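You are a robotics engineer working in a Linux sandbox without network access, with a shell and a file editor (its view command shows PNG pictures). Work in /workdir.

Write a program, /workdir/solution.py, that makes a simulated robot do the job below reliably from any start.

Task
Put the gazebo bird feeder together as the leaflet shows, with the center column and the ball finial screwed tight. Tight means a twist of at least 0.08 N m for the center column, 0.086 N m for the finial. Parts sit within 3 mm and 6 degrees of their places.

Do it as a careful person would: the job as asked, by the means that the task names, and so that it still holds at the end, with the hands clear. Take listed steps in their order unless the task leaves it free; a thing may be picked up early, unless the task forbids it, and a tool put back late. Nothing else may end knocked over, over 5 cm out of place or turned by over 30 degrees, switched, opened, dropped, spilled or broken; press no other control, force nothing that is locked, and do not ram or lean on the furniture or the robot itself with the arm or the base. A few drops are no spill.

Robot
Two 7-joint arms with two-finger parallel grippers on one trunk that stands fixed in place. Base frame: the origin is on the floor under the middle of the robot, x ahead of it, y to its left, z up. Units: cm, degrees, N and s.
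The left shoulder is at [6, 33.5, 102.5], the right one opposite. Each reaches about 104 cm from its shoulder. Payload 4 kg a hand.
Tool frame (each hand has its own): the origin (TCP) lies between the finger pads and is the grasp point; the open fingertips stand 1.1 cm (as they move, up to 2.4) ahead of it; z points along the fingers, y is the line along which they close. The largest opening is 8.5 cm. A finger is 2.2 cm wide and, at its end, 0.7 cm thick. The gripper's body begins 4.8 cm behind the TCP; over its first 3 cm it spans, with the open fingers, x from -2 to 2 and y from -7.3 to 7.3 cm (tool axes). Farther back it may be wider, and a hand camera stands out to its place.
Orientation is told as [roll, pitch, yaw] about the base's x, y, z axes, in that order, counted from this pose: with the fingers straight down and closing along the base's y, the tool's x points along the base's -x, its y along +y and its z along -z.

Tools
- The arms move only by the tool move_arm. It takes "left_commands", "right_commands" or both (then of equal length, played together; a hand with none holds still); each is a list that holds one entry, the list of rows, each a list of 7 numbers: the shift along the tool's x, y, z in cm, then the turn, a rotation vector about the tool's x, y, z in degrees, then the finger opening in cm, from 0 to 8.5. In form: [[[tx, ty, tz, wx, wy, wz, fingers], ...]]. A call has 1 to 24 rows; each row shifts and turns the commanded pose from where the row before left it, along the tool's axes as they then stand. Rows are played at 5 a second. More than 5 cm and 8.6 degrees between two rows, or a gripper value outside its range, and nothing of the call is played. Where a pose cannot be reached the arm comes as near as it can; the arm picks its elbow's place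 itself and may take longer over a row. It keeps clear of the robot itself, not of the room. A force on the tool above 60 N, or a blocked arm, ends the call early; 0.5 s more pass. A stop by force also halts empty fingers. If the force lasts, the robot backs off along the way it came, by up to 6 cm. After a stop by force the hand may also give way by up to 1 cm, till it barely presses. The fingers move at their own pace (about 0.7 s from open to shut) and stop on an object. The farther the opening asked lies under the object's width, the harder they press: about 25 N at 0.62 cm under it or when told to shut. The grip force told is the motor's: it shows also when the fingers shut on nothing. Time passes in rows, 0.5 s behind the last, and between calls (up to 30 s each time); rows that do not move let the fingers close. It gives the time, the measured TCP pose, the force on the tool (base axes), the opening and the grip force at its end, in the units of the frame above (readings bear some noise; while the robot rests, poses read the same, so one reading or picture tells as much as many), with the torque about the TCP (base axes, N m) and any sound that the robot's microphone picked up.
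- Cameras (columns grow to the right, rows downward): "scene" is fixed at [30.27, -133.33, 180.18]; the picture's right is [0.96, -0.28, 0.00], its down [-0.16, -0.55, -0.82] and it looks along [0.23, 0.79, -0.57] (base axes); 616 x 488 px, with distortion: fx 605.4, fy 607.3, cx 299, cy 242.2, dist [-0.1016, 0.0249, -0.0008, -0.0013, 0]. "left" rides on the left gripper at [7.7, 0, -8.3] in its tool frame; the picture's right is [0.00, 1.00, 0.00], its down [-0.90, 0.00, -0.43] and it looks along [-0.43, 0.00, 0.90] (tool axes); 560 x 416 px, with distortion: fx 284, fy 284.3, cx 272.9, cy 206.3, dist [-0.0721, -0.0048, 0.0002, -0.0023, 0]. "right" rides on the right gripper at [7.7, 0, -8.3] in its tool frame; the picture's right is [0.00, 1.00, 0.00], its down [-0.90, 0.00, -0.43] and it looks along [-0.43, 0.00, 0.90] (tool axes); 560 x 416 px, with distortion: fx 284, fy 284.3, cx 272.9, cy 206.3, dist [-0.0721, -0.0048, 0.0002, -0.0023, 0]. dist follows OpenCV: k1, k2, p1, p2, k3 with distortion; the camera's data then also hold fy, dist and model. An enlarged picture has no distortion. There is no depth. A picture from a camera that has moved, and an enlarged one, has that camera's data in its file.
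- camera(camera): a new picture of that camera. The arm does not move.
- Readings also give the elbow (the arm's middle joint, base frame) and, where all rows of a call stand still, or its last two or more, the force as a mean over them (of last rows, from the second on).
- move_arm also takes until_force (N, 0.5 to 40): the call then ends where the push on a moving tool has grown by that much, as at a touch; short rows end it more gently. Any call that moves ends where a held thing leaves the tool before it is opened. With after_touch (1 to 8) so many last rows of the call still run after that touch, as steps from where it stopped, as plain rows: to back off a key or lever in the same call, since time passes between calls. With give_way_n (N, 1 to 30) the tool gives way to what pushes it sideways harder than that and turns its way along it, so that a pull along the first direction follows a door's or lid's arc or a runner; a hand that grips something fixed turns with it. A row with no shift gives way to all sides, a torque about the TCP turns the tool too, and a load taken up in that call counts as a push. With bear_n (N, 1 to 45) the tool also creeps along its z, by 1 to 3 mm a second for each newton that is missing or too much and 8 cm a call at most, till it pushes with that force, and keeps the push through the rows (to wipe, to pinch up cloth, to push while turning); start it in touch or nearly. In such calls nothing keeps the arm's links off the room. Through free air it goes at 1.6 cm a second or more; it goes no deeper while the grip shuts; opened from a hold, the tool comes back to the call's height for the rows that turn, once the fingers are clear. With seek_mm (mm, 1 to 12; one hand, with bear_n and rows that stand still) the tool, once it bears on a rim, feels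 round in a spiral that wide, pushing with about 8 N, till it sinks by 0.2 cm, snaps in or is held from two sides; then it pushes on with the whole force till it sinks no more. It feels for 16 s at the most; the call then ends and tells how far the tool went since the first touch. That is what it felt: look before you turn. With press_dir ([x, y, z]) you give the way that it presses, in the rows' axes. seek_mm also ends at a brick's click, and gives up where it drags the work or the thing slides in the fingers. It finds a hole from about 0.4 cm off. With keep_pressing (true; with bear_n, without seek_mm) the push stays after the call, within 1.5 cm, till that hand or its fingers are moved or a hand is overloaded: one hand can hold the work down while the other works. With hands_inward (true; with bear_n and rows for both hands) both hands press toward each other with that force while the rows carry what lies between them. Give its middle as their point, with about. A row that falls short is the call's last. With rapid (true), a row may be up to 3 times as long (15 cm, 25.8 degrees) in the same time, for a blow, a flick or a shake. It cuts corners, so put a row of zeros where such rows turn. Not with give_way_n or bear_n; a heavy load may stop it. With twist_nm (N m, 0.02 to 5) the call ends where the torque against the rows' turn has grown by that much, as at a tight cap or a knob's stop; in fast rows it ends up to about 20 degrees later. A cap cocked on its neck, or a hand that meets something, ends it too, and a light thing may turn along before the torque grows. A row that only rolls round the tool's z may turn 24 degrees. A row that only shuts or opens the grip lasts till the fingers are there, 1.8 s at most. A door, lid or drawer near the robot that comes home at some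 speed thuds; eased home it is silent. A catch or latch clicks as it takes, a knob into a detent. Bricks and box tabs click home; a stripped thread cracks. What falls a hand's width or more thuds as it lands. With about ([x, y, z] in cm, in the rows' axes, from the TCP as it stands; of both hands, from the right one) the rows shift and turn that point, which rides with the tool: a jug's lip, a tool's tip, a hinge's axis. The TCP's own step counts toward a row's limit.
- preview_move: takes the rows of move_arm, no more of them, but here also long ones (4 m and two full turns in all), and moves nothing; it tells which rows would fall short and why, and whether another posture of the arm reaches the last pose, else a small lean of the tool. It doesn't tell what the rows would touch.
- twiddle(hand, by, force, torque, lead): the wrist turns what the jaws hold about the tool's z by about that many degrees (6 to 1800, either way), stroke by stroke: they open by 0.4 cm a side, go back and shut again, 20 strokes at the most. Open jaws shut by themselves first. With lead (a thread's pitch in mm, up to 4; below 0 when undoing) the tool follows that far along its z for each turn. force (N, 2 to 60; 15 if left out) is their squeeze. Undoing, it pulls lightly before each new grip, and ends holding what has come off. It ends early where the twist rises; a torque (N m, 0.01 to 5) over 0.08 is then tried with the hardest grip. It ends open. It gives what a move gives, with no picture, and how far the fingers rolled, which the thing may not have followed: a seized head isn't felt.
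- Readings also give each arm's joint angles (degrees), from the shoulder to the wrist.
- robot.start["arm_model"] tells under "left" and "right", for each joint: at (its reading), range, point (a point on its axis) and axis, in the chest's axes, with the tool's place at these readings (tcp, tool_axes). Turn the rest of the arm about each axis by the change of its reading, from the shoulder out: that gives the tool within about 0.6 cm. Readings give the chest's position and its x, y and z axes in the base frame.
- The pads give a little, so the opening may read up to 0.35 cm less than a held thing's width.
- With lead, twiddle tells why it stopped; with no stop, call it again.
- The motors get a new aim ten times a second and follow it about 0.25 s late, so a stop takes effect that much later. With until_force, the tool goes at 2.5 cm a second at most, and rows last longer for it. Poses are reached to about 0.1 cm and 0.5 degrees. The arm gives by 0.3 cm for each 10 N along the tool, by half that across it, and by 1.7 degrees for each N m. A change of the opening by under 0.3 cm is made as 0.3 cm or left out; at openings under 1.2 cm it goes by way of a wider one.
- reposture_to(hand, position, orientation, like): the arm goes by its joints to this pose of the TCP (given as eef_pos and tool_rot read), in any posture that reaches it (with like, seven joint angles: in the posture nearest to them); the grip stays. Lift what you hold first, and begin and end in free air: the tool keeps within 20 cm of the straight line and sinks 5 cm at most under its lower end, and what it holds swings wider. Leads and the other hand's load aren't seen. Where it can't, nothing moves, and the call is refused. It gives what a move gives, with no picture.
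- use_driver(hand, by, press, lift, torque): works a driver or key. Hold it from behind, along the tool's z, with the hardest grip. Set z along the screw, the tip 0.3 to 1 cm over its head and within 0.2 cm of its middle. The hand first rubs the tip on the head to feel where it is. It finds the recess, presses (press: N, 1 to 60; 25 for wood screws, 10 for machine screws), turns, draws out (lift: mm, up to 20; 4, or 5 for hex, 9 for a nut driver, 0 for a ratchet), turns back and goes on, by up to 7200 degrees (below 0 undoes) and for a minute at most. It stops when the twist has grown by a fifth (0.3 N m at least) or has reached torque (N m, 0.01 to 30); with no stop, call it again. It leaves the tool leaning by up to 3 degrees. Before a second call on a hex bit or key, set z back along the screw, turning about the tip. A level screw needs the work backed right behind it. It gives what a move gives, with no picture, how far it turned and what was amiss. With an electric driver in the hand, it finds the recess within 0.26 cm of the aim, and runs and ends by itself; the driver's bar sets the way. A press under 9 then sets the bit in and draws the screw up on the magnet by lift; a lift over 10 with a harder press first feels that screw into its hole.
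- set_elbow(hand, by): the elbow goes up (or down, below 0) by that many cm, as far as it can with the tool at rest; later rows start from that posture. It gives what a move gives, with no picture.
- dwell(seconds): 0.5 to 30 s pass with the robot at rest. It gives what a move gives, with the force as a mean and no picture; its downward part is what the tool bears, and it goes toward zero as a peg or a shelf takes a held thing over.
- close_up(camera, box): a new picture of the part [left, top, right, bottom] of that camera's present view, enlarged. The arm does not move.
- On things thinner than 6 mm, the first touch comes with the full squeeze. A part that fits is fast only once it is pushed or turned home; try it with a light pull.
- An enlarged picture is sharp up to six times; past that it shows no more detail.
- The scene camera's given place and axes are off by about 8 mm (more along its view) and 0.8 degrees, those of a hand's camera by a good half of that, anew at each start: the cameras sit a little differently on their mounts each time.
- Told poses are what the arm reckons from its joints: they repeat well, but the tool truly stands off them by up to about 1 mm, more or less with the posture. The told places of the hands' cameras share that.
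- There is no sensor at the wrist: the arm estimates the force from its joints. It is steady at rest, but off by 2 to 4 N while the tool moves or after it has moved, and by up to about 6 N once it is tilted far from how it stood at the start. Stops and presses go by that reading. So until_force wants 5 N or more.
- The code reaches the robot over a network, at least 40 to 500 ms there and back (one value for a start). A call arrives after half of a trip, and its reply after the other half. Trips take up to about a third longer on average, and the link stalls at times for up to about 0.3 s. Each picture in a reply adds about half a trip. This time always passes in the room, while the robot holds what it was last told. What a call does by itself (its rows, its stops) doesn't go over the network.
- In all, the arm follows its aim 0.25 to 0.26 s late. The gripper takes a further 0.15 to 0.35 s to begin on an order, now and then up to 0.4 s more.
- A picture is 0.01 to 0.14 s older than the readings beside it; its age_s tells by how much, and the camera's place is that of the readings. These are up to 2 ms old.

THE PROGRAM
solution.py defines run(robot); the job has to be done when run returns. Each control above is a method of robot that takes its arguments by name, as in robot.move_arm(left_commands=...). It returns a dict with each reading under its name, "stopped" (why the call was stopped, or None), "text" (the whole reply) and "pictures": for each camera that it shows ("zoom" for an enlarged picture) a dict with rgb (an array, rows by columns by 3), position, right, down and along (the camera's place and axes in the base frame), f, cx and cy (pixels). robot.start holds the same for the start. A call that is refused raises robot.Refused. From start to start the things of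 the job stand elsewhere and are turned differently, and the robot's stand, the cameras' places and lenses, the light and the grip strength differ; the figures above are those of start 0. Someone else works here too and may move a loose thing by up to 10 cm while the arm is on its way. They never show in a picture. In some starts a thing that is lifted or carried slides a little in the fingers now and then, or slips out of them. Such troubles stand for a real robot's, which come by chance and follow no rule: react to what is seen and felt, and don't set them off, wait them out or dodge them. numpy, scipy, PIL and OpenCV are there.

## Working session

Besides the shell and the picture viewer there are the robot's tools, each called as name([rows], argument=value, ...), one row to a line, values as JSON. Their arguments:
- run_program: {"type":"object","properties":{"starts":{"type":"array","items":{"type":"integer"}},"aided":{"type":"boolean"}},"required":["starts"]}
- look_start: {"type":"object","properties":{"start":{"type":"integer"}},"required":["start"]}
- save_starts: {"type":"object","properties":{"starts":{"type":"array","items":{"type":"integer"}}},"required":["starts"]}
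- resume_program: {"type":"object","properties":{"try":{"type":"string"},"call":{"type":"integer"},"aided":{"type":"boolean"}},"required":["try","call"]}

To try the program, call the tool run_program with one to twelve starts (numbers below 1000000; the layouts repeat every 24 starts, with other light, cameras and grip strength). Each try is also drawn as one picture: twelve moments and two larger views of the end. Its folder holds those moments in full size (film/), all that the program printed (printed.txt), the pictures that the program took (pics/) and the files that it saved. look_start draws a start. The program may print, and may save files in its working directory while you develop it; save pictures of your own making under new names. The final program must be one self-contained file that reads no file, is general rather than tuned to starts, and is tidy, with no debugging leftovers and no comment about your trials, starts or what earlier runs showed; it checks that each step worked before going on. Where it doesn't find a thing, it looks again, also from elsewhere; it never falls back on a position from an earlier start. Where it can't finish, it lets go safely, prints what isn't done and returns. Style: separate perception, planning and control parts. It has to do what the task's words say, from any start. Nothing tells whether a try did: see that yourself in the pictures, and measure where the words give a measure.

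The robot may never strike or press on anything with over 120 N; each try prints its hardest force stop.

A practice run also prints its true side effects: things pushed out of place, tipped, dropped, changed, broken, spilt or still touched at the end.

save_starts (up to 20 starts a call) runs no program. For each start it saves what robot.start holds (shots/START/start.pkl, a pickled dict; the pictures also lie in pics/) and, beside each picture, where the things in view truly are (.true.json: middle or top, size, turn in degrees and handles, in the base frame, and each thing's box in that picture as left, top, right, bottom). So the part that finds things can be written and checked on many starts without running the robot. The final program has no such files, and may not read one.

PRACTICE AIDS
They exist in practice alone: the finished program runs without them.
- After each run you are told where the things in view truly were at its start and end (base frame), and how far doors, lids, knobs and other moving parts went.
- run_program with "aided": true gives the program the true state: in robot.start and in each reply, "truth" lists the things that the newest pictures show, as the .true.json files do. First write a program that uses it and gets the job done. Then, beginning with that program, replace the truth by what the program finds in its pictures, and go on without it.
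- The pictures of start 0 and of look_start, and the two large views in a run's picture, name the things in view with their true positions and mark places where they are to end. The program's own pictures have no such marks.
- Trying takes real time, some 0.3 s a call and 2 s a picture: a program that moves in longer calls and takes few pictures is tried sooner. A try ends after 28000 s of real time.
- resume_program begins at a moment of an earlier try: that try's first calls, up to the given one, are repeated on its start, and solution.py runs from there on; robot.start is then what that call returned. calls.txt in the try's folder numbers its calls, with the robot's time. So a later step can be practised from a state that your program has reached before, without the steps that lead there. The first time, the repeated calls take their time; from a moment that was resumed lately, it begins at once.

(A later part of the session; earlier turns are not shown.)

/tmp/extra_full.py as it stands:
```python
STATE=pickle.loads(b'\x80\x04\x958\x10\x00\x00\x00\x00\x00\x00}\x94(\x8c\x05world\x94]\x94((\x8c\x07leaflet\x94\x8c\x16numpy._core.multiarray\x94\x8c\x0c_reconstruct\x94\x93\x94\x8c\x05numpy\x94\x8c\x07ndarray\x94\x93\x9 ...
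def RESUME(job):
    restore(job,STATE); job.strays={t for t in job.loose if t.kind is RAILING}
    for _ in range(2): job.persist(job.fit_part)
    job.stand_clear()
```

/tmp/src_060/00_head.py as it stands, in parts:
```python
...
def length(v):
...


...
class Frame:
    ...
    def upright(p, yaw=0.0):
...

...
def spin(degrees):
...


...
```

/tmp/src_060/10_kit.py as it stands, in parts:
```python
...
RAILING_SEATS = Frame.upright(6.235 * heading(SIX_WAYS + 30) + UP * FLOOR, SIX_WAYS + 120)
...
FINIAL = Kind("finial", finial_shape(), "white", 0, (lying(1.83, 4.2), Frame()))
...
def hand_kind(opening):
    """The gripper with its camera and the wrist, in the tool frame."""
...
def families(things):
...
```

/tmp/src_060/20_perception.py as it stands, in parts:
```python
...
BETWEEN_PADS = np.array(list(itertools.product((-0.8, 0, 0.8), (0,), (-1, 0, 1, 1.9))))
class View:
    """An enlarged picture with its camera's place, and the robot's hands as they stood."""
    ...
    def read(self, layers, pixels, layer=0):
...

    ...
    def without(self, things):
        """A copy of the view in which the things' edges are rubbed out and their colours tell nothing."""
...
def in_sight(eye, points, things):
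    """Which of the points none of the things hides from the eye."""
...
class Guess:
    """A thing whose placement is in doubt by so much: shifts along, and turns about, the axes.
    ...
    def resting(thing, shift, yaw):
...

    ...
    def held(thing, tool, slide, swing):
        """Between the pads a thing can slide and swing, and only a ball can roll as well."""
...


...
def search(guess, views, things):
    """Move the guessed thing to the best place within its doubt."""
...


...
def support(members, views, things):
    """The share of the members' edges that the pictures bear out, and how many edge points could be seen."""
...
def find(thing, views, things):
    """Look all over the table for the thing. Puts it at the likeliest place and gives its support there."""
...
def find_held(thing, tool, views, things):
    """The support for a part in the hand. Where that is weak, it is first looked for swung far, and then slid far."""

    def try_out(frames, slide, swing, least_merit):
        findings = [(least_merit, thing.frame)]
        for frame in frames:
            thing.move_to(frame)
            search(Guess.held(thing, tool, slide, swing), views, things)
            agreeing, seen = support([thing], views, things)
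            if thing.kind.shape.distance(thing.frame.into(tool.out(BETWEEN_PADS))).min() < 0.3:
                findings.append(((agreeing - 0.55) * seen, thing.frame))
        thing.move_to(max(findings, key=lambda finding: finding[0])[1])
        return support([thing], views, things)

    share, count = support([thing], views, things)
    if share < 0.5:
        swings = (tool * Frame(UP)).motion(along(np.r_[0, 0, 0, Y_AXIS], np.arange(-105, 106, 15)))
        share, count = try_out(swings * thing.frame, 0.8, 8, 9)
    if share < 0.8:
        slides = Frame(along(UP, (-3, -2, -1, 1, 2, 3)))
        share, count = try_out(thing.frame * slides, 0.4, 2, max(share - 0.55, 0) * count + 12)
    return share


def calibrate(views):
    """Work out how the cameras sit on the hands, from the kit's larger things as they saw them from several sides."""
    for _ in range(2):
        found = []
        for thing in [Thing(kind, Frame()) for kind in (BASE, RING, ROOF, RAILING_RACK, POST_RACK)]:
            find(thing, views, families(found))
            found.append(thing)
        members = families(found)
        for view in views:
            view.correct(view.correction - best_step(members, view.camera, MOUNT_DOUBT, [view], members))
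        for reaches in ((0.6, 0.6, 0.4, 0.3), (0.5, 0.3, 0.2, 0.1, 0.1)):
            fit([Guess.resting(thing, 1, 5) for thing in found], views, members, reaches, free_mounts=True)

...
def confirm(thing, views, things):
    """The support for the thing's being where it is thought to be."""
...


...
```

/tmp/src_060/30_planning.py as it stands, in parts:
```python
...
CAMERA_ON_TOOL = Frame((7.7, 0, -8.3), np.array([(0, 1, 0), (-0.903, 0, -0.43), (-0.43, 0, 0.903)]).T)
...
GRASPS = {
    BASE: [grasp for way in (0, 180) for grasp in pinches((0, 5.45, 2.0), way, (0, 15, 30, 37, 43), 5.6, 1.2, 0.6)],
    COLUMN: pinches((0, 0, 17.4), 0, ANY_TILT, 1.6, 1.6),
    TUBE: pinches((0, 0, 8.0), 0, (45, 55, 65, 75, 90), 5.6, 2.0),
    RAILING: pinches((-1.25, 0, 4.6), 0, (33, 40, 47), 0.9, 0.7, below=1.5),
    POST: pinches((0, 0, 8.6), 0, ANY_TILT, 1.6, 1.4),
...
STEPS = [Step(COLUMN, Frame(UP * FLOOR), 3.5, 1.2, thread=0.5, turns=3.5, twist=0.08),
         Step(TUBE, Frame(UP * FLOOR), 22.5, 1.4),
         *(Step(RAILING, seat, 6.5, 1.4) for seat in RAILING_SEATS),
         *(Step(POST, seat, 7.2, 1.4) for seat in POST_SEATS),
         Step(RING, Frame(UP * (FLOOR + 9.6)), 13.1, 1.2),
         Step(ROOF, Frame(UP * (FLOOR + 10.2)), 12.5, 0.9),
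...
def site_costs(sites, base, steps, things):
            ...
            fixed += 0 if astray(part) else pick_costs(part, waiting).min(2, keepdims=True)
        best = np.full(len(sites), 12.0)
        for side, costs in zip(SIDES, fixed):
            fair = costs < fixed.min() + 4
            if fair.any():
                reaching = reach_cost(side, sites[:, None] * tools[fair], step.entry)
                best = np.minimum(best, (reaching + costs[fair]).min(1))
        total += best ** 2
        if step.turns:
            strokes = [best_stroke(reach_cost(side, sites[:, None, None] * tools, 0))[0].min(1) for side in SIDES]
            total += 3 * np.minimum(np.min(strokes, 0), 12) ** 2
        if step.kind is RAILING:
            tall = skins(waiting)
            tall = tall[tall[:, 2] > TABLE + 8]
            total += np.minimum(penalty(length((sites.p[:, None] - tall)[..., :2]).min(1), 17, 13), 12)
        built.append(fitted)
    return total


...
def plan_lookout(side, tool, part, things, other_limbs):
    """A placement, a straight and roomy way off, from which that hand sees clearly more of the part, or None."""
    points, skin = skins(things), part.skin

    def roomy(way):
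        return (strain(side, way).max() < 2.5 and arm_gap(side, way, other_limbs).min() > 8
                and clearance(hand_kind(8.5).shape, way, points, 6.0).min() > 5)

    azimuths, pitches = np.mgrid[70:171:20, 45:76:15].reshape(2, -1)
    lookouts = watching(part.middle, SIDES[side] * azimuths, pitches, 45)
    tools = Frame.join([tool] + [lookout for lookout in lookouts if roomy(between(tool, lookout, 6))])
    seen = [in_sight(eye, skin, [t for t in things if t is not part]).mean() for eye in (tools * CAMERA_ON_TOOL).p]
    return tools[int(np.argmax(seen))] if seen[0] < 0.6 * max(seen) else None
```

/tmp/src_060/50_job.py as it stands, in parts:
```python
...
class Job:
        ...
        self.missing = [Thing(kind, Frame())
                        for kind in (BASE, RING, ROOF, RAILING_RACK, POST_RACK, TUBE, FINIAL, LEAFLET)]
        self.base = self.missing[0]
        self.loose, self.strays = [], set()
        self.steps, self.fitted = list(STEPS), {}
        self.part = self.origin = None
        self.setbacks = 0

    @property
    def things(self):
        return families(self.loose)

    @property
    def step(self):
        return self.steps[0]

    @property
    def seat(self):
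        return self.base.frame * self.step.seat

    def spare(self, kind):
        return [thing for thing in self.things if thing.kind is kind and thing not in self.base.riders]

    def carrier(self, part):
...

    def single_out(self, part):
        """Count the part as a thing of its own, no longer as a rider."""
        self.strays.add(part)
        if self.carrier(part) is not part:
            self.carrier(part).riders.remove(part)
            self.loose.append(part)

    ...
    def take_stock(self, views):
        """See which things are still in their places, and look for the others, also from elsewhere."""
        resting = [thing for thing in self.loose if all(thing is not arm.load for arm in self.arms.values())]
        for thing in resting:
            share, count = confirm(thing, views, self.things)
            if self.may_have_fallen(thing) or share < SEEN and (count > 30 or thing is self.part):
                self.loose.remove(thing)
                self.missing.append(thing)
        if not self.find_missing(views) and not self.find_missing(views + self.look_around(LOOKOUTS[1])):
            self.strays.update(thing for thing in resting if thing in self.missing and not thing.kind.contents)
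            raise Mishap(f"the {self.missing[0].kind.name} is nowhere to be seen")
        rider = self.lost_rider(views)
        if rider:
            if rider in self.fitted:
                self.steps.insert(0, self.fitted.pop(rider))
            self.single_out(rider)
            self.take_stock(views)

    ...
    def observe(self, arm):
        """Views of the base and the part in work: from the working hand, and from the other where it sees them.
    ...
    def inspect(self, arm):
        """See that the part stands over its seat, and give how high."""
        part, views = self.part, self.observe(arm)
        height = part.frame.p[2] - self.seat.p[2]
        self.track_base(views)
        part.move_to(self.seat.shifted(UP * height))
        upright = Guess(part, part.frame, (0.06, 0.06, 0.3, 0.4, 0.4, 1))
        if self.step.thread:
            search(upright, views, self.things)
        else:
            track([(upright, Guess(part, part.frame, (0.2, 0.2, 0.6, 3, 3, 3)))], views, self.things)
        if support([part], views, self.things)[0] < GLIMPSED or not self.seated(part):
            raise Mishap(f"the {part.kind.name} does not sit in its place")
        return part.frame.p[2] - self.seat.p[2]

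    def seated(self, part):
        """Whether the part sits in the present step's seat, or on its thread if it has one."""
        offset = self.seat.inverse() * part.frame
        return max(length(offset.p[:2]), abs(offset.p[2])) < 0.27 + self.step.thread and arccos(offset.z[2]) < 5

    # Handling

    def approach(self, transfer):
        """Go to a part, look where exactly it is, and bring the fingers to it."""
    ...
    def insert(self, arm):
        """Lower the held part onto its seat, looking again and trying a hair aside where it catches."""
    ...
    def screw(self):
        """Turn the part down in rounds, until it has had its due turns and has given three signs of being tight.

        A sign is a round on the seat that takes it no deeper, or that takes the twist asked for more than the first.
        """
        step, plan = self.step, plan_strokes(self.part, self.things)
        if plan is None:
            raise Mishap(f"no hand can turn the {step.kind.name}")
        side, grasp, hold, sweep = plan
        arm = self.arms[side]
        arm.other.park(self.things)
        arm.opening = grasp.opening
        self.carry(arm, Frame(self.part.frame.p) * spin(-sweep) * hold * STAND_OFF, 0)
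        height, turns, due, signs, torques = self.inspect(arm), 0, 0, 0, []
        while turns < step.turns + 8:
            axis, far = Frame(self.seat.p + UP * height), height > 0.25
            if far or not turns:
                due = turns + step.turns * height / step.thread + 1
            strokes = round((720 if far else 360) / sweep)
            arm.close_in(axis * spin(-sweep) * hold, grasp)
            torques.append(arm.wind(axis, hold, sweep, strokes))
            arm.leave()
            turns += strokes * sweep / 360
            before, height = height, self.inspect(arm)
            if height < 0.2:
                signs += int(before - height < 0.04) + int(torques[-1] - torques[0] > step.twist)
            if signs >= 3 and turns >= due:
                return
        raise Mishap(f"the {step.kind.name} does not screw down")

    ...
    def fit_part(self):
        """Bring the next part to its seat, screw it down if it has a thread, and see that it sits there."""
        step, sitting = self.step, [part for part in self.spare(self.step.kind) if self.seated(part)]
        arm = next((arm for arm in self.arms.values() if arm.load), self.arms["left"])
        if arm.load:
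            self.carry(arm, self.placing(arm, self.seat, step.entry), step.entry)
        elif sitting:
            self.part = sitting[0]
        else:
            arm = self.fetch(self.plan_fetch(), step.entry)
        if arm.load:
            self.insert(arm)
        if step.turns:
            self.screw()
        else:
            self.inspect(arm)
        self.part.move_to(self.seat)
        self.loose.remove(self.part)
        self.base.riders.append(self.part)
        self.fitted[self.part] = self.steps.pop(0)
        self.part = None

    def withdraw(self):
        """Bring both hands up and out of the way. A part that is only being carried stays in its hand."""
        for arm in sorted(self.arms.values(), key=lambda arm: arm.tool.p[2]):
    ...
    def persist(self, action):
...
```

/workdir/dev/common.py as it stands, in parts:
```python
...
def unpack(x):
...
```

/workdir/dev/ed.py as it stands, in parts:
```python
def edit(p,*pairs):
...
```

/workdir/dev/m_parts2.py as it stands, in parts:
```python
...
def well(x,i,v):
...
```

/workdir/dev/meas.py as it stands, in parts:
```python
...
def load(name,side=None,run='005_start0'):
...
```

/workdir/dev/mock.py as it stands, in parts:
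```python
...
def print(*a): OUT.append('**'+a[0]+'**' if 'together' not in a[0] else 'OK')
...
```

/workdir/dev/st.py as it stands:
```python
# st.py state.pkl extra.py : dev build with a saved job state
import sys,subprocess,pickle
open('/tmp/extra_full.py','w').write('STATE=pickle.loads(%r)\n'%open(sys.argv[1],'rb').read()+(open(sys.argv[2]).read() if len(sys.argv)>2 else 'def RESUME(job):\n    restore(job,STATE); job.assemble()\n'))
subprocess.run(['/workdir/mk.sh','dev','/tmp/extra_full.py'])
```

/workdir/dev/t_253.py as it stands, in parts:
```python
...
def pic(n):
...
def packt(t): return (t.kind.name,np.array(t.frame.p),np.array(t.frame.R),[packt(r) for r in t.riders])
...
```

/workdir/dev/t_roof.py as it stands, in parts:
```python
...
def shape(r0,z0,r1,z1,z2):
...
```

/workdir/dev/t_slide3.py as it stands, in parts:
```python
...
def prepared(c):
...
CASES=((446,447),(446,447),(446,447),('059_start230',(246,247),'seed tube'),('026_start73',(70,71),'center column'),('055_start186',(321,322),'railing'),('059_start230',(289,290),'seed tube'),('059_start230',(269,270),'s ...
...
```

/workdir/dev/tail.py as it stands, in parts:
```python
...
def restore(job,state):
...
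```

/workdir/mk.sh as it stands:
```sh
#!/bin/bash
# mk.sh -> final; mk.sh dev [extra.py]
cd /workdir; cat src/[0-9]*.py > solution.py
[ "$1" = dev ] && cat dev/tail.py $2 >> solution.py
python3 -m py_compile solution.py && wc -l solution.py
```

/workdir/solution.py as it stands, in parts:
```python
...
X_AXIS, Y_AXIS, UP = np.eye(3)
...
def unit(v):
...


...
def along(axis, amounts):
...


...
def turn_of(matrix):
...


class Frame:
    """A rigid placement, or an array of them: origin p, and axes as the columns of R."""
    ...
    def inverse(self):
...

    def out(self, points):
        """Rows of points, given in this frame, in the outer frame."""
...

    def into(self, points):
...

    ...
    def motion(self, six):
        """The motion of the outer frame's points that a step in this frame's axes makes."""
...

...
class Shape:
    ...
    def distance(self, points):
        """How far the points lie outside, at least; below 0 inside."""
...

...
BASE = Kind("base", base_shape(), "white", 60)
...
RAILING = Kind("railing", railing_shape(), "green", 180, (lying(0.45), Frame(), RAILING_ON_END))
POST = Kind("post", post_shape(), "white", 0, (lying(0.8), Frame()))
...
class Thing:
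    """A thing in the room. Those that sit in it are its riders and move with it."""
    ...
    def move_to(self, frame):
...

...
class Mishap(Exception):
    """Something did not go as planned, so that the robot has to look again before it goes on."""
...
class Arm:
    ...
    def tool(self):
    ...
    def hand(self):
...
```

```bash
cd /workdir; cat dev/ed.py; python3 - <<'E'
exec(open('dev/ed.py').read())
edit('src/20_perception.py',
('''    """The support for a part in the hand. Where that is weak, it is first looked for swung far, and then slid far."""

    def try_out(frames, slide, swing, least_merit):
        findings = [(least_merit, thing.frame)]
        for frame in frames:
            thing.move_to(frame)
            search(Guess.held(thing, tool, slide, swing), views, things)
            agreeing, seen = support([thing], views, things)
            if thing.kind.shape.distance(thing.frame.into(tool.out(BETWEEN_PADS))).min() < 0.3:
                findings.append(((agreeing - 0.55) * seen, thing.frame))
        thing.move_to(max(findings, key=lambda finding: finding[0])[1])
        return support([thing], views, things)

    share, count = support([thing], views, things)
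    if share < 0.5:
        swings = (tool * Frame(UP)).motion(along(np.r_[0, 0, 0, Y_AXIS], np.arange(-105, 106, 15)))
        share, count = try_out(swings * thing.frame, 0.8, 8, 9)
    if share < 0.8:
        slides = Frame(along(UP, (-3, -2, -1, 1, 2, 3)))
        share, count = try_out(thing.frame * slides, 0.4, 2, max(share - 0.55, 0) * count + 12)
    return share
''','''    """The support for a part in the hand. Where that is weak, it is first looked for swung far, and then slid far.

    Edges of other things may run on in line with the part's own, so they do not count towards a slide.
    """

    def merit(evidence):
        share, count = support([thing], evidence, things)
        return (share - 0.55) * count

    def try_out(frames, evidence, slide, swing, margin):
        findings = [(max(merit(evidence), 0) + margin, thing.frame)]
        for frame in frames:
            thing.move_to(frame)
            search(Guess.held(thing, tool, slide, swing), evidence, things)
            if thing.kind.shape.distance(thing.frame.into(tool.out(BETWEEN_PADS))).min() < 0.3:
                findings.append((merit(evidence), thing.frame))
        thing.move_to(max(findings, key=lambda finding: finding[0])[1])

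    if support([thing], views, things)[0] < 0.5:
        swings = (tool * Frame(UP)).motion(along(np.r_[0, 0, 0, Y_AXIS], np.arange(-105, 106, 15)))
        try_out(swings * thing.frame, views, 0.8, 8, 9)
    if support([thing], views, things)[0] < 0.8:
        leftovers = [view.without([other for other in things if other is not thing]) for view in views]
        try_out(thing.frame * Frame(along(UP, (-3, -2, -1, 1, 2, 3))), leftovers, 0.4, 2, 12)
    return support([thing], views, things)[0]


def dislodged(rider, carrier, views, things):
    """Whether some view bears out a rider's being in its seat far less than it does the whole carrier."""
    for view in views:
        share, count = support([rider], [view], things)
        if count > 60 and share < 0.47 * support(carrier.family, [view], things)[0]:
            return True
    return False
'''))
edit('src/30_planning.py',
('''    """A placement, a straight and roomy way off, from which that hand sees clearly more of the part, or None."""
''','''    """A placement, a straight and roomy way off, from which that hand sees clearly more of the part, or None.

    A railing that is seen edge on hardly shows how it sits in its own plane.
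    """
'''),
('''    seen = [in_sight(eye, skin, [t for t in things if t is not part]).mean() for eye in (tools * CAMERA_ON_TOOL).p]
''','''    eyes = (tools * CAMERA_ON_TOOL).p
    seen = np.array([in_sight(eye, skin, [t for t in things if t is not part]).mean() for eye in eyes])
    if part.kind is RAILING:
        seen *= np.minimum(abs(unit(part.frame.into(eyes))[:, 1]) / 0.45, 1)
'''))
edit('src/50_job.py',
('''        """Count the part as a thing of its own, no longer as a rider."""
        self.strays.add(part)
''','''        """Count the part as a thing of its own, no longer as a rider. If it was fitted, that step is due again."""
        self.strays.add(part)
        if part in self.fitted:
            self.steps.insert(0, self.fitted.pop(part))
'''),
('''        if rider:
            if rider in self.fitted:
                self.steps.insert(0, self.fitted.pop(rider))
            self.single_out(rider)
''','''        if rider:
            self.single_out(rider)
'''),
('''    def spare(self, kind):
''','''    @property
    def height(self):
        """How high the part in work stands over its seat."""
        return self.part.frame.p[2] - self.seat.p[2]

    def spare(self, kind):
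'''),
('''        """See that the part stands over its seat, and give how high."""
        part, views = self.part, self.observe(arm)
        height = part.frame.p[2] - self.seat.p[2]
''','''        """See that the part stands over its seat, and how high. Gives the views."""
        part, height, views = self.part, self.height, self.observe(arm)
'''),
('''            raise Mishap(f"the {part.kind.name} does not sit in its place")
        return part.frame.p[2] - self.seat.p[2]
''','''            raise Mishap(f"the {part.kind.name} does not sit in its place")
        return views

    def review(self, kind, views):
        """See that none of the fitted parts of a kind has tipped in its seat or left it."""
        for part in [rider for rider in self.base.riders if rider.kind is kind]:
            if dislodged(part, self.base, views, self.things):
                self.part, self.origin = part, part.frame
                self.single_out(part)
                raise Mishap(f"a {kind.name} seems to have shifted in its seat")
'''),
('''        height, turns, due, signs, torques = self.inspect(arm), 0, 0, 0, []
        while turns < step.turns + 8:
            axis, far = Frame(self.seat.p + UP * height), height > 0.25
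''','''        self.inspect(arm)
        turns, due, signs, torques = 0, 0, 0, []
        while turns < step.turns + 8:
            height = self.height
            axis, far = Frame(self.seat.p + UP * height), height > 0.25
'''),
('''            before, height = height, self.inspect(arm)
            if height < 0.2:
                signs += int(before - height < 0.04) + int(torques[-1] - torques[0] > step.twist)
            if signs >= 3 and turns >= due:
                return
''','''            views = self.inspect(arm)
            if self.height < 0.2:
                signs += int(height - self.height < 0.04) + int(torques[-1] - torques[0] > step.twist)
            if signs >= 3 and turns >= due:
                return views
'''),
('''        if step.turns:
            self.screw()
        else:
            self.inspect(arm)
        self.part.move_to(self.seat)
''','''        views = self.screw() if step.turns else self.inspect(arm)
        self.part.move_to(self.seat)
'''),
('''        self.fitted[self.part] = self.steps.pop(0)
        self.part = None
''','''        self.fitted[self.part] = self.steps.pop(0)
        self.part = None
        if step.kind in (RAILING, POST) and self.setbacks < 2:
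            self.review(step.kind, views)
'''))
E
cat > dev/t_slide4.py <<'E'
import sys; sys.argv+=['q']
exec(open('/workdir/dev/t_slide3.py').read())
for c in CASES:
    views,t,T,base,things=prepared(c); exp=t.frame; s0=support([t],views,things); s=find_held(t,T,views,things); d=exp.inverse()*t.frame
    print(c,'%.2f/%d'%s0,'%.2f'%s,d.p,turn_of(d.R).round(1))
far=[Thing(BASE,Frame((-100,0,0)))]
print(views[0].without(far).edge_maps[0].shape)
E
python3 dev/t_slide4.py
```

```text
def edit(p,*pairs):
    p='/workdir/'+p; s=open(p).read()
    for a,b in pairs:
        assert s.count(a)==1,(p,a,s.count(a)); s=s.replace(a,b)
    open(p,'w').write(s)
def cut(f,a,b,new):
    s=open(f).read(); i=s.index(a); j=s.index(b,i); open(f,'w').write(s[:i]+new+s[j:])
(446, 447) 0.65/111 0.65 [-0. -0.  0.] [-0. -0. -0.]
(446, 447) 0.65/111 0.65 [-0. -0.  0.] [ 0. -0. -0.]
(446, 447) 0.65/111 0.65 [-0. -0.  0.] [ 0.  0. -0.]
('059_start230', (246, 247), 'seed tube') 0.67/138 0.85 [ 0.01  0.04 -2.58] [0.4 0.2 0.1]
('026_start73', (70, 71), 'center column') 0.76/164 0.95 [ 0.01  0.02 -2.48] [ 0.1 -0.1  0. ]
('055_start186', (321, 322), 'railing') 0.67/69 0.88 [ 0.51 -0.   -1.72] [-0.1  0.6  0. ]
('059_start230', (289, 290), 'seed tube') 0.55/154 0.55 [ 0.  0. -0.] [-0. -0. -0.]
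('059_start230', (269, 270), 'seed tube') 0.34/143 0.70 [-2.97  5.26  9.98] [93.8 53.9 -0.5]
('025_start72', (630, 631), 'post') 0.53/126 0.53 [ 0.  0. -0.] [-0.  0.  0.]
(8, 414, 560)
```

```bash
cd /workdir; python3 dev/t_slide2.py; grep -n "^32[0-9]\|^31[5-9]" -A2 runs/055_start186/log.txt | cut -c1-190 | head -50
```

```text
059_start230 (246, 247) seed tube 0.67/140 0.84 [-0.07  0.15 -2.49] [1.2 0.6 0.1] tcp in part [-0.22  0.27 10.65]
026_start73 (70, 71) center column 0.75/165 0.96 [ 0.06  0.04 -2.73] [ 0.1 -0.3  0. ] tcp in part [-0.56 -0.35 20.82]
055_start186 (321, 322) railing 0.67/69 0.89 [ 0.41  0.   -1.36] [-0.1  1.6  0.1] tcp in part [ 1.6  -0.02  6.89]
059_start230 (289, 290) seed tube 0.55/154 0.55 [ 0.  0. -0.] [ 0. -0. -0.] tcp in part [-0.78  1.42  9.35]
059_start230 (269, 270) seed tube 0.21/126 0.88 [-3.28  5.52  1.15] [45.1 26.2 -0.2] tcp in part [-0.74  1.4   9.08]
025_start72 (630, 631) post 0.53/127 0.53 [ 0.  0. -0.] [-0. -0. -0.] tcp in part [0.   1.34 9.33]
425:315    l 7r [ 49.97  38.04 110.03] 115/-25.2/-0.1 F [ 0. -2.  0.] Tz 0.0 g 8.53 0 q [ -7  15  23  85 -31  84 -82] t 831.2  
426:316    l set_elbow [ 50.01  37.96 110.04] 115/-25.2/-0.1 F [ 0. -1.  0.] Tz -0.01 g 8.53 0 q [ -7  15  23  85 -31  84 -82] t 832.4  [('left hand out of reach, approached as far as the ar
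427-# take_stock | call 316 real 1012
428-  confirm leaflet [88.58  7.2  74.25] yaw -2.2 lean [0. 0.] 1.00/291 
--
436:317    r 19r [ 67.46 -36.39  83.84] -107/-2.6/3.3 F [-1. -0.  2.] Tz 0.04 g 0.88 21 q [  1  50  11  70 -12  58 -95] t 839.3  
437:318    r 7r [ 68.59 -39.42  82.85] -98/20.9/3.3 F [-1.  2.  3.] Tz 0.09 g 0.88 21 q [  14   57   22   62    3   63 -101] t 841.6  
438:319    r 7r [ 65.74 -39.31  82.01] -90/43.0/0.1 F [-1.  0.  5.] Tz 0.03 g 0.88 21 q [  29   63   32   68   16   63 -108] t 843.9  
439:320    r set_elbow [ 65.75 -39.28  82.  ] -90/42.9/0.1 F [-0. -1.  4.] Tz 0.05 g 0.88 21 q [  21   60   15   68   31   67 -118] t 845.7  [('right hand out of reach, approached as far as 
440:321    look r 799.2
441:322    look l 587.8
442-  track railing [ 65.78 -44.75  79.78] yaw -97.8 lean [-0.2 57.3] moved [ 0.01 -0.   -0.02] [ 0.2  0.  -0. ] sup ['0.97/37', '0.25/32'] 
443:323    r 13r [ 65.63 -39.23  78.51] -90/43.4/0.2 F [-2.  1.  5.] Tz 0.1 g 0.88 21 q [  22   64   16   68   31   64 -121] t 850.8  
444:324    r 1r [ 65.64 -39.27  78.39] -90/43.4/0.2 F [-2. -0.  4.] Tz 0.19 g 1.64 0 q [  22   64   16   68   31   64 -121] t 852.5  
445:325    r 8r [ 65.61 -34.35  83.56] -90/43.4/0.2 F [0. 0. 3.] Tz -0.11 g 1.64 0 q [  25   61   16   63   29   73 -119] t 855.0  
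446-# fit_part railing | call 325 real 1038
447-# set_aside railing [ 65.67 -44.77  76.3 ] yaw 50.9 lean [ 0.  57.3] | call 325 real 1039
--
449:326    l set_elbow [ 50.01  37.96 110.04] 115/-25.2/-0.1 F [-0. -1. -1.] Tz 0.01 g 8.53 0 q [ -7  15  23  85 -31  84 -82] t 860.0  [('left hand out of reach, approached as far as the arm
450:327    r 8r [ 65.76 -40.9   85.94] -90/-0.1/0.2 F [-2.  1.  1.] Tz 0.09 g 1.92 0 q [-11  49  -7  66   6  65 -86] t 862.5  
451:328    look r 1006.2
452-  track railing [ 65.66 -44.81  76.3 ] yaw 174.1 lean [ 0.1 57.3] moved [-0.01 -0.04  0.  ] [ 0.   0.  -0.1] sup ['1.00/87'] 
453:329    r 9r [ 65.54 -40.88  81.41] -90/0.2/-0.3 F [ 0. -0.  1.] Tz 0.02 g 1.92 0 q [-10  52  -6  68   6  60 -86] t 866.1  
454-330    r 4r [ 65.74 -40.96  79.53] -90/-0.0/0.2 F [-2.  2.  3.] Tz 0.1 g 1.92 0 q [-11  54  -6  69   6  57 -86] t 867.8  
455-331    r 2r [ 65.62 -40.96  79.  ] -90/-0.5/0.0 F [-0.  2.  3.] Tz 0.11 g 1.92 0 q [-11  54  -6  70   5  57 -86] t 869.1  
```

View /workdir/m1.png

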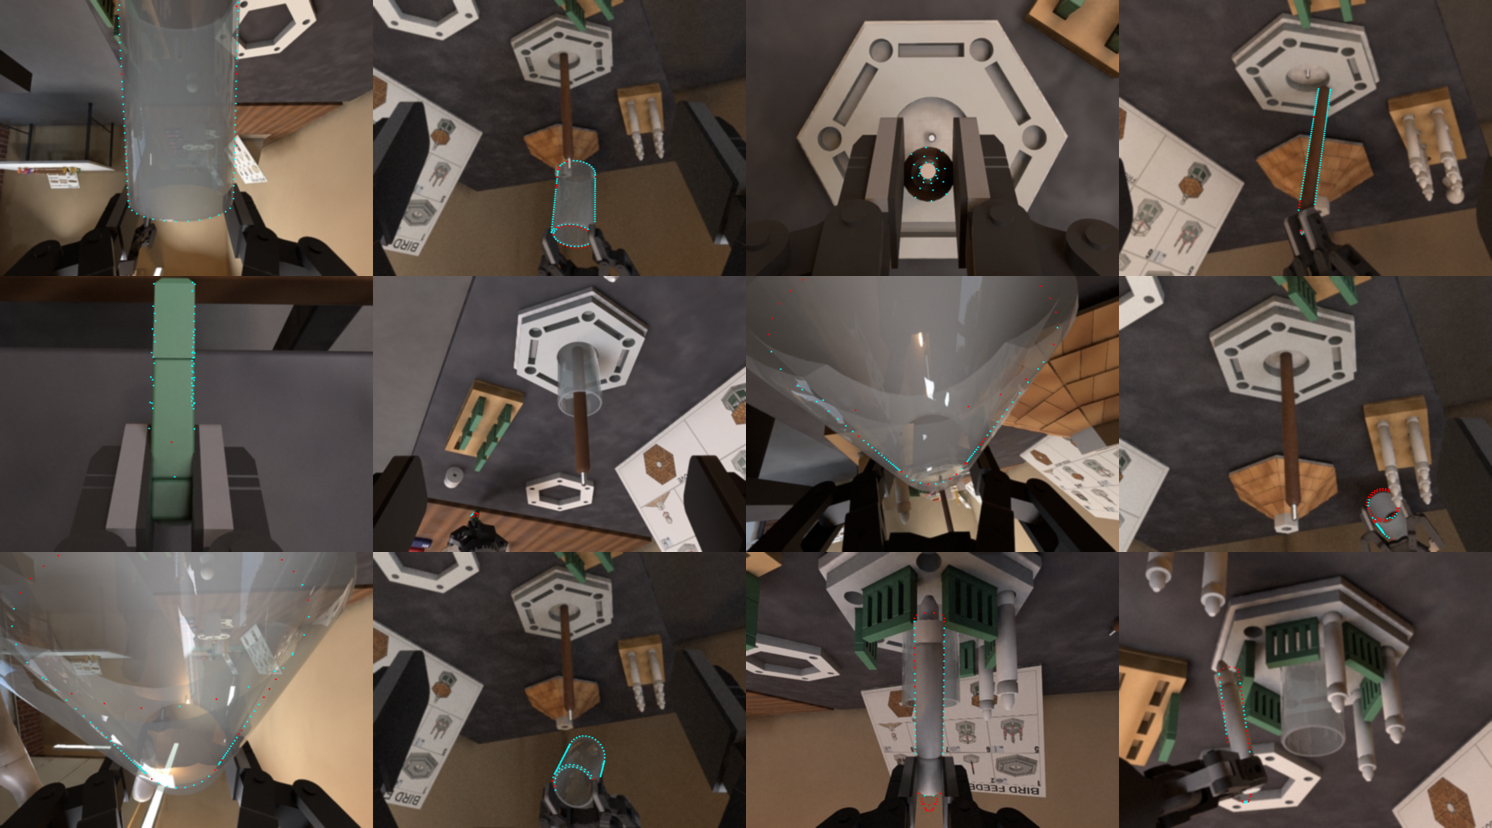

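```bash
cd /workdir; cat > dev/t_slide5.py <<'E'
import sys; sys.argv+=['q']
exec(open('/workdir/dev/t_slide3.py').read())
C=pickle.load(open('/workdir/dev/corpus.pkl','rb'))
sel=[o for o in C if int(o[0][:3])>=40 and o[5]<0.82]; print(len(sel))
for run,ns,name,*_ in sel[int(sys.argv[1])::2]:
    views,t,T,base,things=prepared((run,ns,name)); exp=t.frame; s0=support([t],views,things); s=find_held(t,T,views,things); d=exp.inverse()*t.frame
    if length(d.p)>.05: print(run,ns,name,'%.2f/%d'%s0,'%.2f'%s,d.p,turn_of(d.R).round(1),flush=True)
E
(timeout 500 python3 dev/t_slide5.py 0 & timeout 500 python3 dev/t_slide5.py 1; wait)
cat > dev/mk253.py <<'E'
import sys; sys.argv+=['x','y']
exec(open('/workdir/dev/t_253b.py').read())
YAW=-9
mounts,w=pickle.load(open('/tmp/w253.pkl','rb')); world=[unpack(x) for x in w]
base=world[0]; base.move_to(Frame.upright((62.43,-0.82,73.96),YAW))
for s in STEPS[:5]: base.riders.append(Thing(s.kind,base.frame*s.seat))
rack=world[3]; print([r.frame.p for r in rack.riders])
rack.riders=[min(rack.riders,key=lambda r:length(r.frame.p[:2]-p)) for p in ((58.6,-28),(57,-15.7))]
world[4].riders=[r for r in world[4].riders if r.kind is POST]
views=[View(pic(n),'left',mounts,[Thing(hand_kind(8.5),tool(n,'left'))]) for n in (443,454,476,488)]+[View(pic(n),'right',mounts,[Thing(hand_kind(1.),tool(n,'right'))]) for n in (475,487)]
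f=Thing(FINIAL,Frame()); print(find(f,views,families(world)),f.frame.p,f.frame.z); world.append(f)
for t in world[1:]: print(t.kind.name,confirm(t,views,families(world)),t.frame.p)
seat=base.frame*RAILING_SEATS[3]; T=tool(442,'right')
g=min(GRASPS[RAILING],key=lambda g:min(length(turn_of((seat*spin(a)*g.tool).R@T.R.T)) for a in (0,180))); gi=next(i for i,x in enumerate(GRASPS[RAILING]) if x is g)
for name,frame,held in (('a',T*g.tool.inverse(),True),('b',seat,False)):
    W=world+[Thing(RAILING,frame)]
    pickle.dump(dict(world=[packt(t) for t in W],missing=[],part=len(families(W))-1,origin=(np.array(rack.frame.p)+(0,0,.6),np.array(rack.frame.R)),setbacks=0,arms={'left':(8.5,False,None),'right':(0.0 if held else 1.6,held,('railing',gi) if held else None)},mounts=mounts,steps=list(range(5,len(STEPS)))),open(f'/tmp/s253{name}.pkl','wb'))
E
python3 dev/mk253.py; python3 - <<'E'
import os
calls=[l.split() for l in open('/workdir/runs/062_start253/calls.txt')]
cu=[int(c[0]) for c in calls if c[3]=='close_up']
pics=sorted(int(f.split('_')[0]) for f in os.listdir('/workdir/runs/062_start253/pics') if f.endswith('zoom.png'))
print([(c,p) for c,p in zip(cu,pics) if 420<p<490])
E
```

```text
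282
055_start186 (404, 405) railing 0.25/92 0.93 [ 2.12 -0.01 -0.33] [  0.  -41.6  -0.1]
055_start187 (606, 607) post 0.79/81 0.74 [ 0.08 -0.07 -2.17] [-0.7 -1.   0. ]
282
055_start186 (321, 322) railing 0.67/69 0.89 [ 0.54 -0.01 -1.22] [-0.1  0.3  0.1]
059_start219 (770, 771) finial 0.64/83 0.67 [0.09 0.04 0.  ] [ 0.3 -0.8  0.7]
059_start230 (246, 247) seed tube 0.68/142 0.82 [-0.08  0.22 -2.47] [1.5 0.7 0. ]
059_start230 (269, 270) seed tube 0.16/126 0.82 [-3.57  6.3   1.01] [45.3 26.1 -0. ]
[array([ 52.59, -15.81,  74.61]), array([ 56.94, -15.14,  74.61]), array([ 53.54, -21.94,  74.61]), array([ 57.88, -21.27,  74.61]), array([ 54.48, -28.07,  74.61]), array([ 58.83, -27.39,  74.61])]
0.49295774647887325 [ 73.78 -28.89  75.73] [-0.73  0.68 -0.07]
eave ring (np.float64(0.8768328445747801), 1705) [ 96.21 -26.56  73.98]
roof (np.float64(0.811046511627907), 344) [78.24 28.37 73.87]
railing rack (np.float64(0.6755555555555556), 1575) [ 55.69 -21.56  74.  ]
post rack (np.float64(0.8795180722891566), 166) [58.27 26.56 73.95]
leaflet (np.float64(0.9916666666666667), 240) [95.6  14.27 74.08]
finial (np.float64(0.5035971223021583), 278) [ 73.8  -28.91  75.72]
[(371, 421), (383, 434), (391, 442), (392, 443), (395, 446), (396, 447), (402, 453), (403, 454), (406, 458), (423, 475), (424, 476), (427, 479), (428, 480), (434, 487), (435, 488)]
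```

```bash
cd /workdir; python3 - <<'E'
exec(open('dev/ed.py').read())
edit('src/20_perception.py',
("    Edges of other things may run on in line with the part's own, so they do not count towards a slide.\n",
 "    Edges of other things may run on in line with the part's own, so a slide has to show without them as well.\n"),
("leftovers, 0.4, 2, 12)","views + leftovers, 0.4, 2, 27)"))
edit('dev/mk253.py',("world.append(f)","f.move_to(Frame((73.8,-28.9,74))); search(Guess.resting(f,1,1),views,families(world)); world.append(f)"))
E
python3 dev/t_slide4.py; python3 dev/mk253.py | tail -1; (timeout 500 python3 dev/t_slide5.py 0 & timeout 500 python3 dev/t_slide5.py 1; wait)
```

```text
(446, 447) 0.65/111 0.69 [-0. -0.  0.] [-0.  0.  0.]
(446, 447) 0.65/111 0.69 [-0. -0.  0.] [-0. -0. -0.]
(446, 447) 0.65/111 0.70 [-0. -0.  0.] [-0. -0.  0.]
('059_start230', (246, 247), 'seed tube') 0.67/138 0.88 [ 0.01  0.04 -2.58] [ 0.4  0.2 -0. ]
('026_start73', (70, 71), 'center column') 0.76/164 0.95 [-0.02  0.05 -2.49] [ 0.2 -0.  -0.1]
('055_start186', (321, 322), 'railing') 0.67/69 0.81 [ 0.4   0.01 -0.71] [-0.1  1.   0.1]
('059_start230', (289, 290), 'seed tube') 0.55/154 0.55 [ 0.  0. -0.] [-0. -0. -0.]
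('059_start230', (269, 270), 'seed tube') 0.34/143 0.54 [-2.97  5.26  9.98] [93.8 53.9 -0.5]
('025_start72', (630, 631), 'post') 0.53/126 0.49 [ 0.  0. -0.] [-0. -0. -0.]
(8, 414, 560)
finial (np.float64(0.210727969348659), 261) [ 72.17 -27.07  73.91]
282
055_start186 (404, 405) railing 0.25/92 0.93 [ 2.12 -0.01 -0.33] [  0.  -41.6  -0.1]
282
055_start186 (321, 322) railing 0.67/69 0.86 [ 0.37 -0.   -0.68] [-0.2  1.6  0.2]
059_start219 (770, 771) finial 0.64/83 0.82 [0.1  0.03 0.01] [ 0.1 -1.1  0.3]
059_start230 (246, 247) seed tube 0.68/142 0.89 [-0.07  0.24 -2.47] [1.5 0.7 0. ]
059_start230 (269, 270) seed tube 0.16/126 0.91 [-3.52  6.2   1.09] [45.3 26.2  0.1]
```

```bash
cd /workdir; python3 - <<'E'
exec(open('dev/ed.py').read())
edit('dev/mk253.py',("f.move_to(Frame((73.8,-28.9,74))); search(Guess.resting(f,1,1),views,families(world)); world.append(f)",
"""best=max(((f.move_to(Frame((x,y,74))),search(Guess.resting(f,.7,1),views,families(world)),support([f],views,families(world))[0],f.frame)[2:] for x in np.arange(72,78,1.5) for y in np.arange(-33,-26,1.5)),key=lambda a:a[0]); f.move_to(best[1]); world.append(f)"""))
E
python3 dev/mk253.py | tail -1
cat > /tmp/x253.py <<'E'
def RESUME(job):
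    restore(job,STATE)
    for _ in range(2): job.persist(job.fit_part)
E
python3 dev/st.py /tmp/s253b.pkl /tmp/x253.py; cp -r src /tmp/src_063
```

```text
finial (np.float64(0.24262295081967214), 305) [ 70.84 -26.58  73.97]
2371 solution.py
```

```bash
cd /workdir; cat > /tmp/x253.py <<'E'
def RESUME(job):
    restore(job,STATE); first=[job.arms['right']]; insp=job.inspect
    job.inspect=lambda arm: insp(first.pop() if first else arm)
    for _ in range(3): job.persist(job.fit_part)
E
python3 dev/st.py /tmp/s253b.pkl /tmp/x253.py
```

```text
2372 solution.py
```

resume_program(try="062_start253", call=401)

```text
start 253: the program ran to its end; ended at 1314 s after 151 calls; force stops 0; side effects: none; picture: runs/064_start253/film.png
truly, at the start (base frame, cm): feeder base middle [70.3, 3.8, 75.3], turned -173.0 degrees; gazebo post middle [56.0, 30.8, 80.0], turned -86.0 degrees; gazebo post middle [56.2, 26.4, 80.0], turned -86.0 degrees; gazebo post middle [56.5, 22.0, 80.0], turned -86.0 degrees; shingle roof middle [78.1, 28.3, 78.7], turned -84.0 degrees; gazebo post middle [60.2, 31.0, 80.0], turned -86.0 degrees; gazebo post middle [60.4, 26.6, 80.0], turned -86.0 degrees; gazebo post middle [60.7, 22.2, 80.0], turned -86.0 degrees; eave ring middle [96.3, -26.6, 74.7], turned 60.0 degrees; seed tube middle [78.9, -15.5, 78.8], turned 141.0 degrees; gazebo railing middle [52.7, -15.7, 77.3], turned -81.0 degrees; gazebo railing middle [53.6, -21.9, 77.3], turned -81.0 degrees; gazebo railing middle [54.6, -28.0, 77.3], turned -81.0 degrees; gazebo railing middle [57.0, -15.1, 77.3], turned -81.0 degrees; gazebo railing middle [58.0, -21.2, 77.3], turned -81.0 degrees; gazebo railing middle [58.9, -27.3, 77.3], turned -81.0 degrees
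truly, at the end (base frame, cm): feeder base middle [62.5, -0.8, 75.3], turned 51.0 degrees; gazebo post middle [56.0, 30.8, 80.0], turned -86.0 degrees; gazebo post middle [56.2, 26.4, 80.0], turned -86.0 degrees; gazebo post middle [56.5, 22.0, 80.0], turned -86.0 degrees; shingle roof middle [78.1, 28.3, 78.7], turned -84.0 degrees; gazebo post middle [60.2, 31.0, 80.0], turned -86.0 degrees; gazebo post middle [60.4, 26.6, 80.0], turned -86.0 degrees; gazebo post middle [60.7, 22.2, 80.0], turned -86.0 degrees; eave ring middle [96.3, -26.6, 74.7], turned 60.0 degrees; seed tube middle [62.5, -0.9, 80.0], turned 161.0 degrees; gazebo railing middle [57.6, 3.1, 77.9], turned 51.0 degrees; gazebo railing middle [56.7, -3.0, 77.9], turned -69.0 degrees; gazebo railing middle [63.5, 5.3, 77.9], turned 171.0 degrees; gazebo railing middle [67.4, -4.7, 77.9], turned -129.0 degrees; gazebo railing middle [68.4, 1.4, 77.9], turned -69.0 degrees; gazebo railing middle [61.5, -7.0, 77.9], turned 171.0 degrees
Looking again, as the railing does not sit in its place.
```

```bash
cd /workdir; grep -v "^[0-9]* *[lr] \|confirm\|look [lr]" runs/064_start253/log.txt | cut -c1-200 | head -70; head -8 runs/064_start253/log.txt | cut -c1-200
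```

```text
# fit_part railing | call 0 real 689
# inspect | call 0 real 689
  track base [62.47 -0.8  73.93] yaw -9.1 lean [0. 0.] moved [ 0.04  0.02 -0.03] [-0.   0.  -0.1] sup ['0.92/639', '0.84/854'] 
  track railing [56.33 -3.28 75.62] yaw -67.5 lean [  8.8 -11.2] moved [-0.31 -0.25  0.49] [11.5  8.6  2.1] sup ['0.87/89', '0.84/80'] 
!!! MISHAP the railing does not sit in its place | call 3
# recover | call 3 real 697
# take_stock | call 33 real 742
  find finial [ 73.65 -28.89  75.81] yaw -133.3 lean [-41.6  39.2] 0.6617647058823529 
  find railing [56.39 -2.94 74.45] yaw 21.3 lean [ 20.8 -53.4] 0.8255813953488372 
  fallen railing [ 51.09 -14.09  75.66] yaw -99.1 lean [ 18.4 -37.7] tilt 47 sup 0.23  | call 33
  fallen railing [56.45 -2.34 75.73] yaw -69.6 lean [  7.2 -18.5] tilt 20 sup 0.71  | call 68
# fit_part railing | call 68 real 862
# approach right railing [56.45 -2.34 75.73] yaw -69.6 lean [  7.2 -18.5] pick -70/-60.3/-0.3 place [57.59 -5.53 80.42] -69/-40.0/-0.0 cost 2.3 | call 68 real 862
  track railing [56.4  -2.38 75.73] yaw -69.3 lean [  7.3 -18.5] moved [-0.05 -0.04  0.  ] [ 0.  -0.   0.3] sup ['0.98/95'] 
# insert | call 77 real 891
  track base [62.42 -0.82 73.92] yaw -9.1 lean [0. 0.] moved [-0.04 -0.01 -0.01] [-0.   0.  -0.1] sup ['0.93/589', '0.85/799'] 
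  track railing [56.65 -2.98 81.64] yaw -69.4 lean [ 0.2 -0.2] moved [-0.03 -0.05  0.15] [ 0.1  0.1 -0. ] sup ['0.89/27', '0.76/80'] 
  track base [62.39 -0.84 73.91] yaw -9.3 lean [0. 0.] moved [-0.03 -0.02 -0.01] [ 0.   0.  -0.1] sup ['0.94/514', '0.85/856'] 
  track railing [56.5  -3.08 77.26] yaw -69.2 lean [-0.  0.] moved [-0.03  0.03  0.04] [0.1 0.1 0. ] sup ['1.00/27', '0.89/73'] 
  TRY railing [0.02 0.02 0.03] 0.1 [ 0.1 -0. ] True
# inspect | call 90 real 921
  track base [62.4  -0.82 73.91] yaw -9.2 lean [0. 0.] moved [ 0.01  0.02 -0.  ] [0. 0. 0.] sup ['0.93/564', '0.85/857'] 
  track railing [56.58 -3.04 75.11] yaw -69.1 lean [-0.1 -0.2] moved [ 0.01 -0.01 -0.03] [ 0.2 -0.1  0.1] sup ['0.96/94', '0.91/81'] 
  INSPECT railing [0.014, 0.004, -0.005] [0.1 0.1 0.1]
# fit_part railing | call 92 real 925
# approach right railing [ 58.68 -27.46  74.61] yaw -82.0 lean [0. 0.] pick -82/-40.0/-0.0 place [59.32 -6.64 80.74] 171/-40.0/0.0 cost 4.1 | call 92 real 925
  track railing rack [ 55.6  -21.57  73.99] yaw -82.0 lean [0. 0.] moved [-0.03  0.06 -0.02] [ 0. -0. -0.] sup ['1.00/217'] 
# insert | call 110 real 970
  track base [62.43 -0.89 73.91] yaw -9.2 lean [0. 0.] moved [ 0.04 -0.07  0.  ] [-0.  0.  0.] sup ['0.93/657', '0.83/917'] 
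  track railing [61.46 -6.95 81.54] yaw 170.5 lean [-0.5 -0.1] moved [-0.02  0.03 -0.02] [0.  0.1 0. ] sup ['0.92/39', '0.74/54'] 
  track base [62.44 -0.84 73.91] yaw -9.2 lean [0. 0.] moved [ 0.01  0.06 -0.01] [-0.  0.  0.] sup ['0.95/592', '0.84/912'] 
  track railing [61.42 -7.05 77.28] yaw 170.9 lean [0.1 0.1] moved [-0.   -0.01  0.02] [-0.  0.  0.] sup ['0.97/39', '0.59/34'] 
  TRY railing [-0.03 -0.01  0.05] 0.1 [-0.2 -0.1] True
# inspect | call 121 real 995
  track base [62.44 -0.87 73.9 ] yaw -9.3 lean [0. 0.] moved [-0.01 -0.04 -0.01] [-0.   0.  -0.1] sup ['0.94/635', '0.85/908'] 
  track railing [61.42 -7.06 75.11] yaw -9.0 lean [-0.  0.] moved [-0.01 -0.03 -0.04] [-0.  -0.   0.3] sup ['0.89/95', '0.80/41'] 
  INSPECT railing [-0.004, -0.036, 0.015] [-0.  -0.   0.3]
# fit_part railing | call 123 real 999
# approach right railing [ 56.92 -15.12  74.58] yaw -82.0 lean [0. 0.] pick -82/-40.0/-0.0 place [65.93 -6.45 80.72] -129/-40.0/-0.0 cost 4.9 | call 123 real 999
  track railing rack [ 55.53 -21.63  73.97] yaw -82.8 lean [0. 0.] moved [-0.07 -0.06 -0.01] [-0.   0.  -0.8] sup ['0.99/156'] 
# insert | call 137 real 1025
  track base [62.4  -0.85 73.9 ] yaw -9.2 lean [0. 0.] moved [-0.04  0.02  0.  ] [-0.   0.   0.1] sup ['0.94/698', '0.85/949'] 
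  track railing [67.22 -4.74 81.52] yaw -129.1 lean [-0.  -0.2] moved [-0.03 -0.03 -0.06] [-0.3  0.2  0. ] sup ['0.92/39', '0.93/69'] 
  track base [62.41 -0.82 73.91] yaw -9.2 lean [0. 0.] moved [0.01 0.03 0.01] [-0.  0.  0.] sup ['0.95/596', '0.85/942'] 
  track railing [67.25 -4.88 77.17] yaw -129.1 lean [-0.1  0.4] moved [-0.03  0.01 -0.03] [-0.1  0.1  0. ] sup ['0.97/39', '0.86/57'] 
  TRY railing [ 0.05  0.   -0.  ] -0.2 [0. 0.] True
# inspect | call 148 real 1049
  track base [62.4  -0.79 73.9 ] yaw -9.2 lean [0. 0.] moved [-0.    0.03 -0.01] [ 0.  0. -0.] sup ['0.94/668', '0.85/910'] 
  track railing [67.26 -4.74 75.06] yaw 51.0 lean [-0.2  0.3] moved [ 0.02 -0.01 -0.03] [-0.2 -0.2  0.2] sup ['0.92/92', '0.95/78'] 
  INSPECT railing [0.01, -0.021, -0.035] [-0.3  0.1  0.2]
end real 1054
# fit_part railing | call 0 real 689
# inspect | call 0 real 689
1    l 10r [ 64.1   17.41 104.41] 70/-19.6/0.1 F [-1. -1.  1.] Tz -0.1 g 8.52 0 q [  9  47  11  40 -27 100 -74] t 942.5  
2    look r 247.5
3    look l 572.2
  track base [62.47 -0.8  73.93] yaw -9.1 lean [0. 0.] moved [ 0.04  0.02 -0.03] [-0.   0.  -0.1] sup ['0.92/639', '0.84/854'] 
  track railing [56.33 -3.28 75.62] yaw -67.5 lean [  8.8 -11.2] moved [-0.31 -0.25  0.49] [11.5  8.6  2.1] sup ['0.87/89', '0.84/80'] 
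!!! MISHAP the railing does not sit in its place | call 3
```

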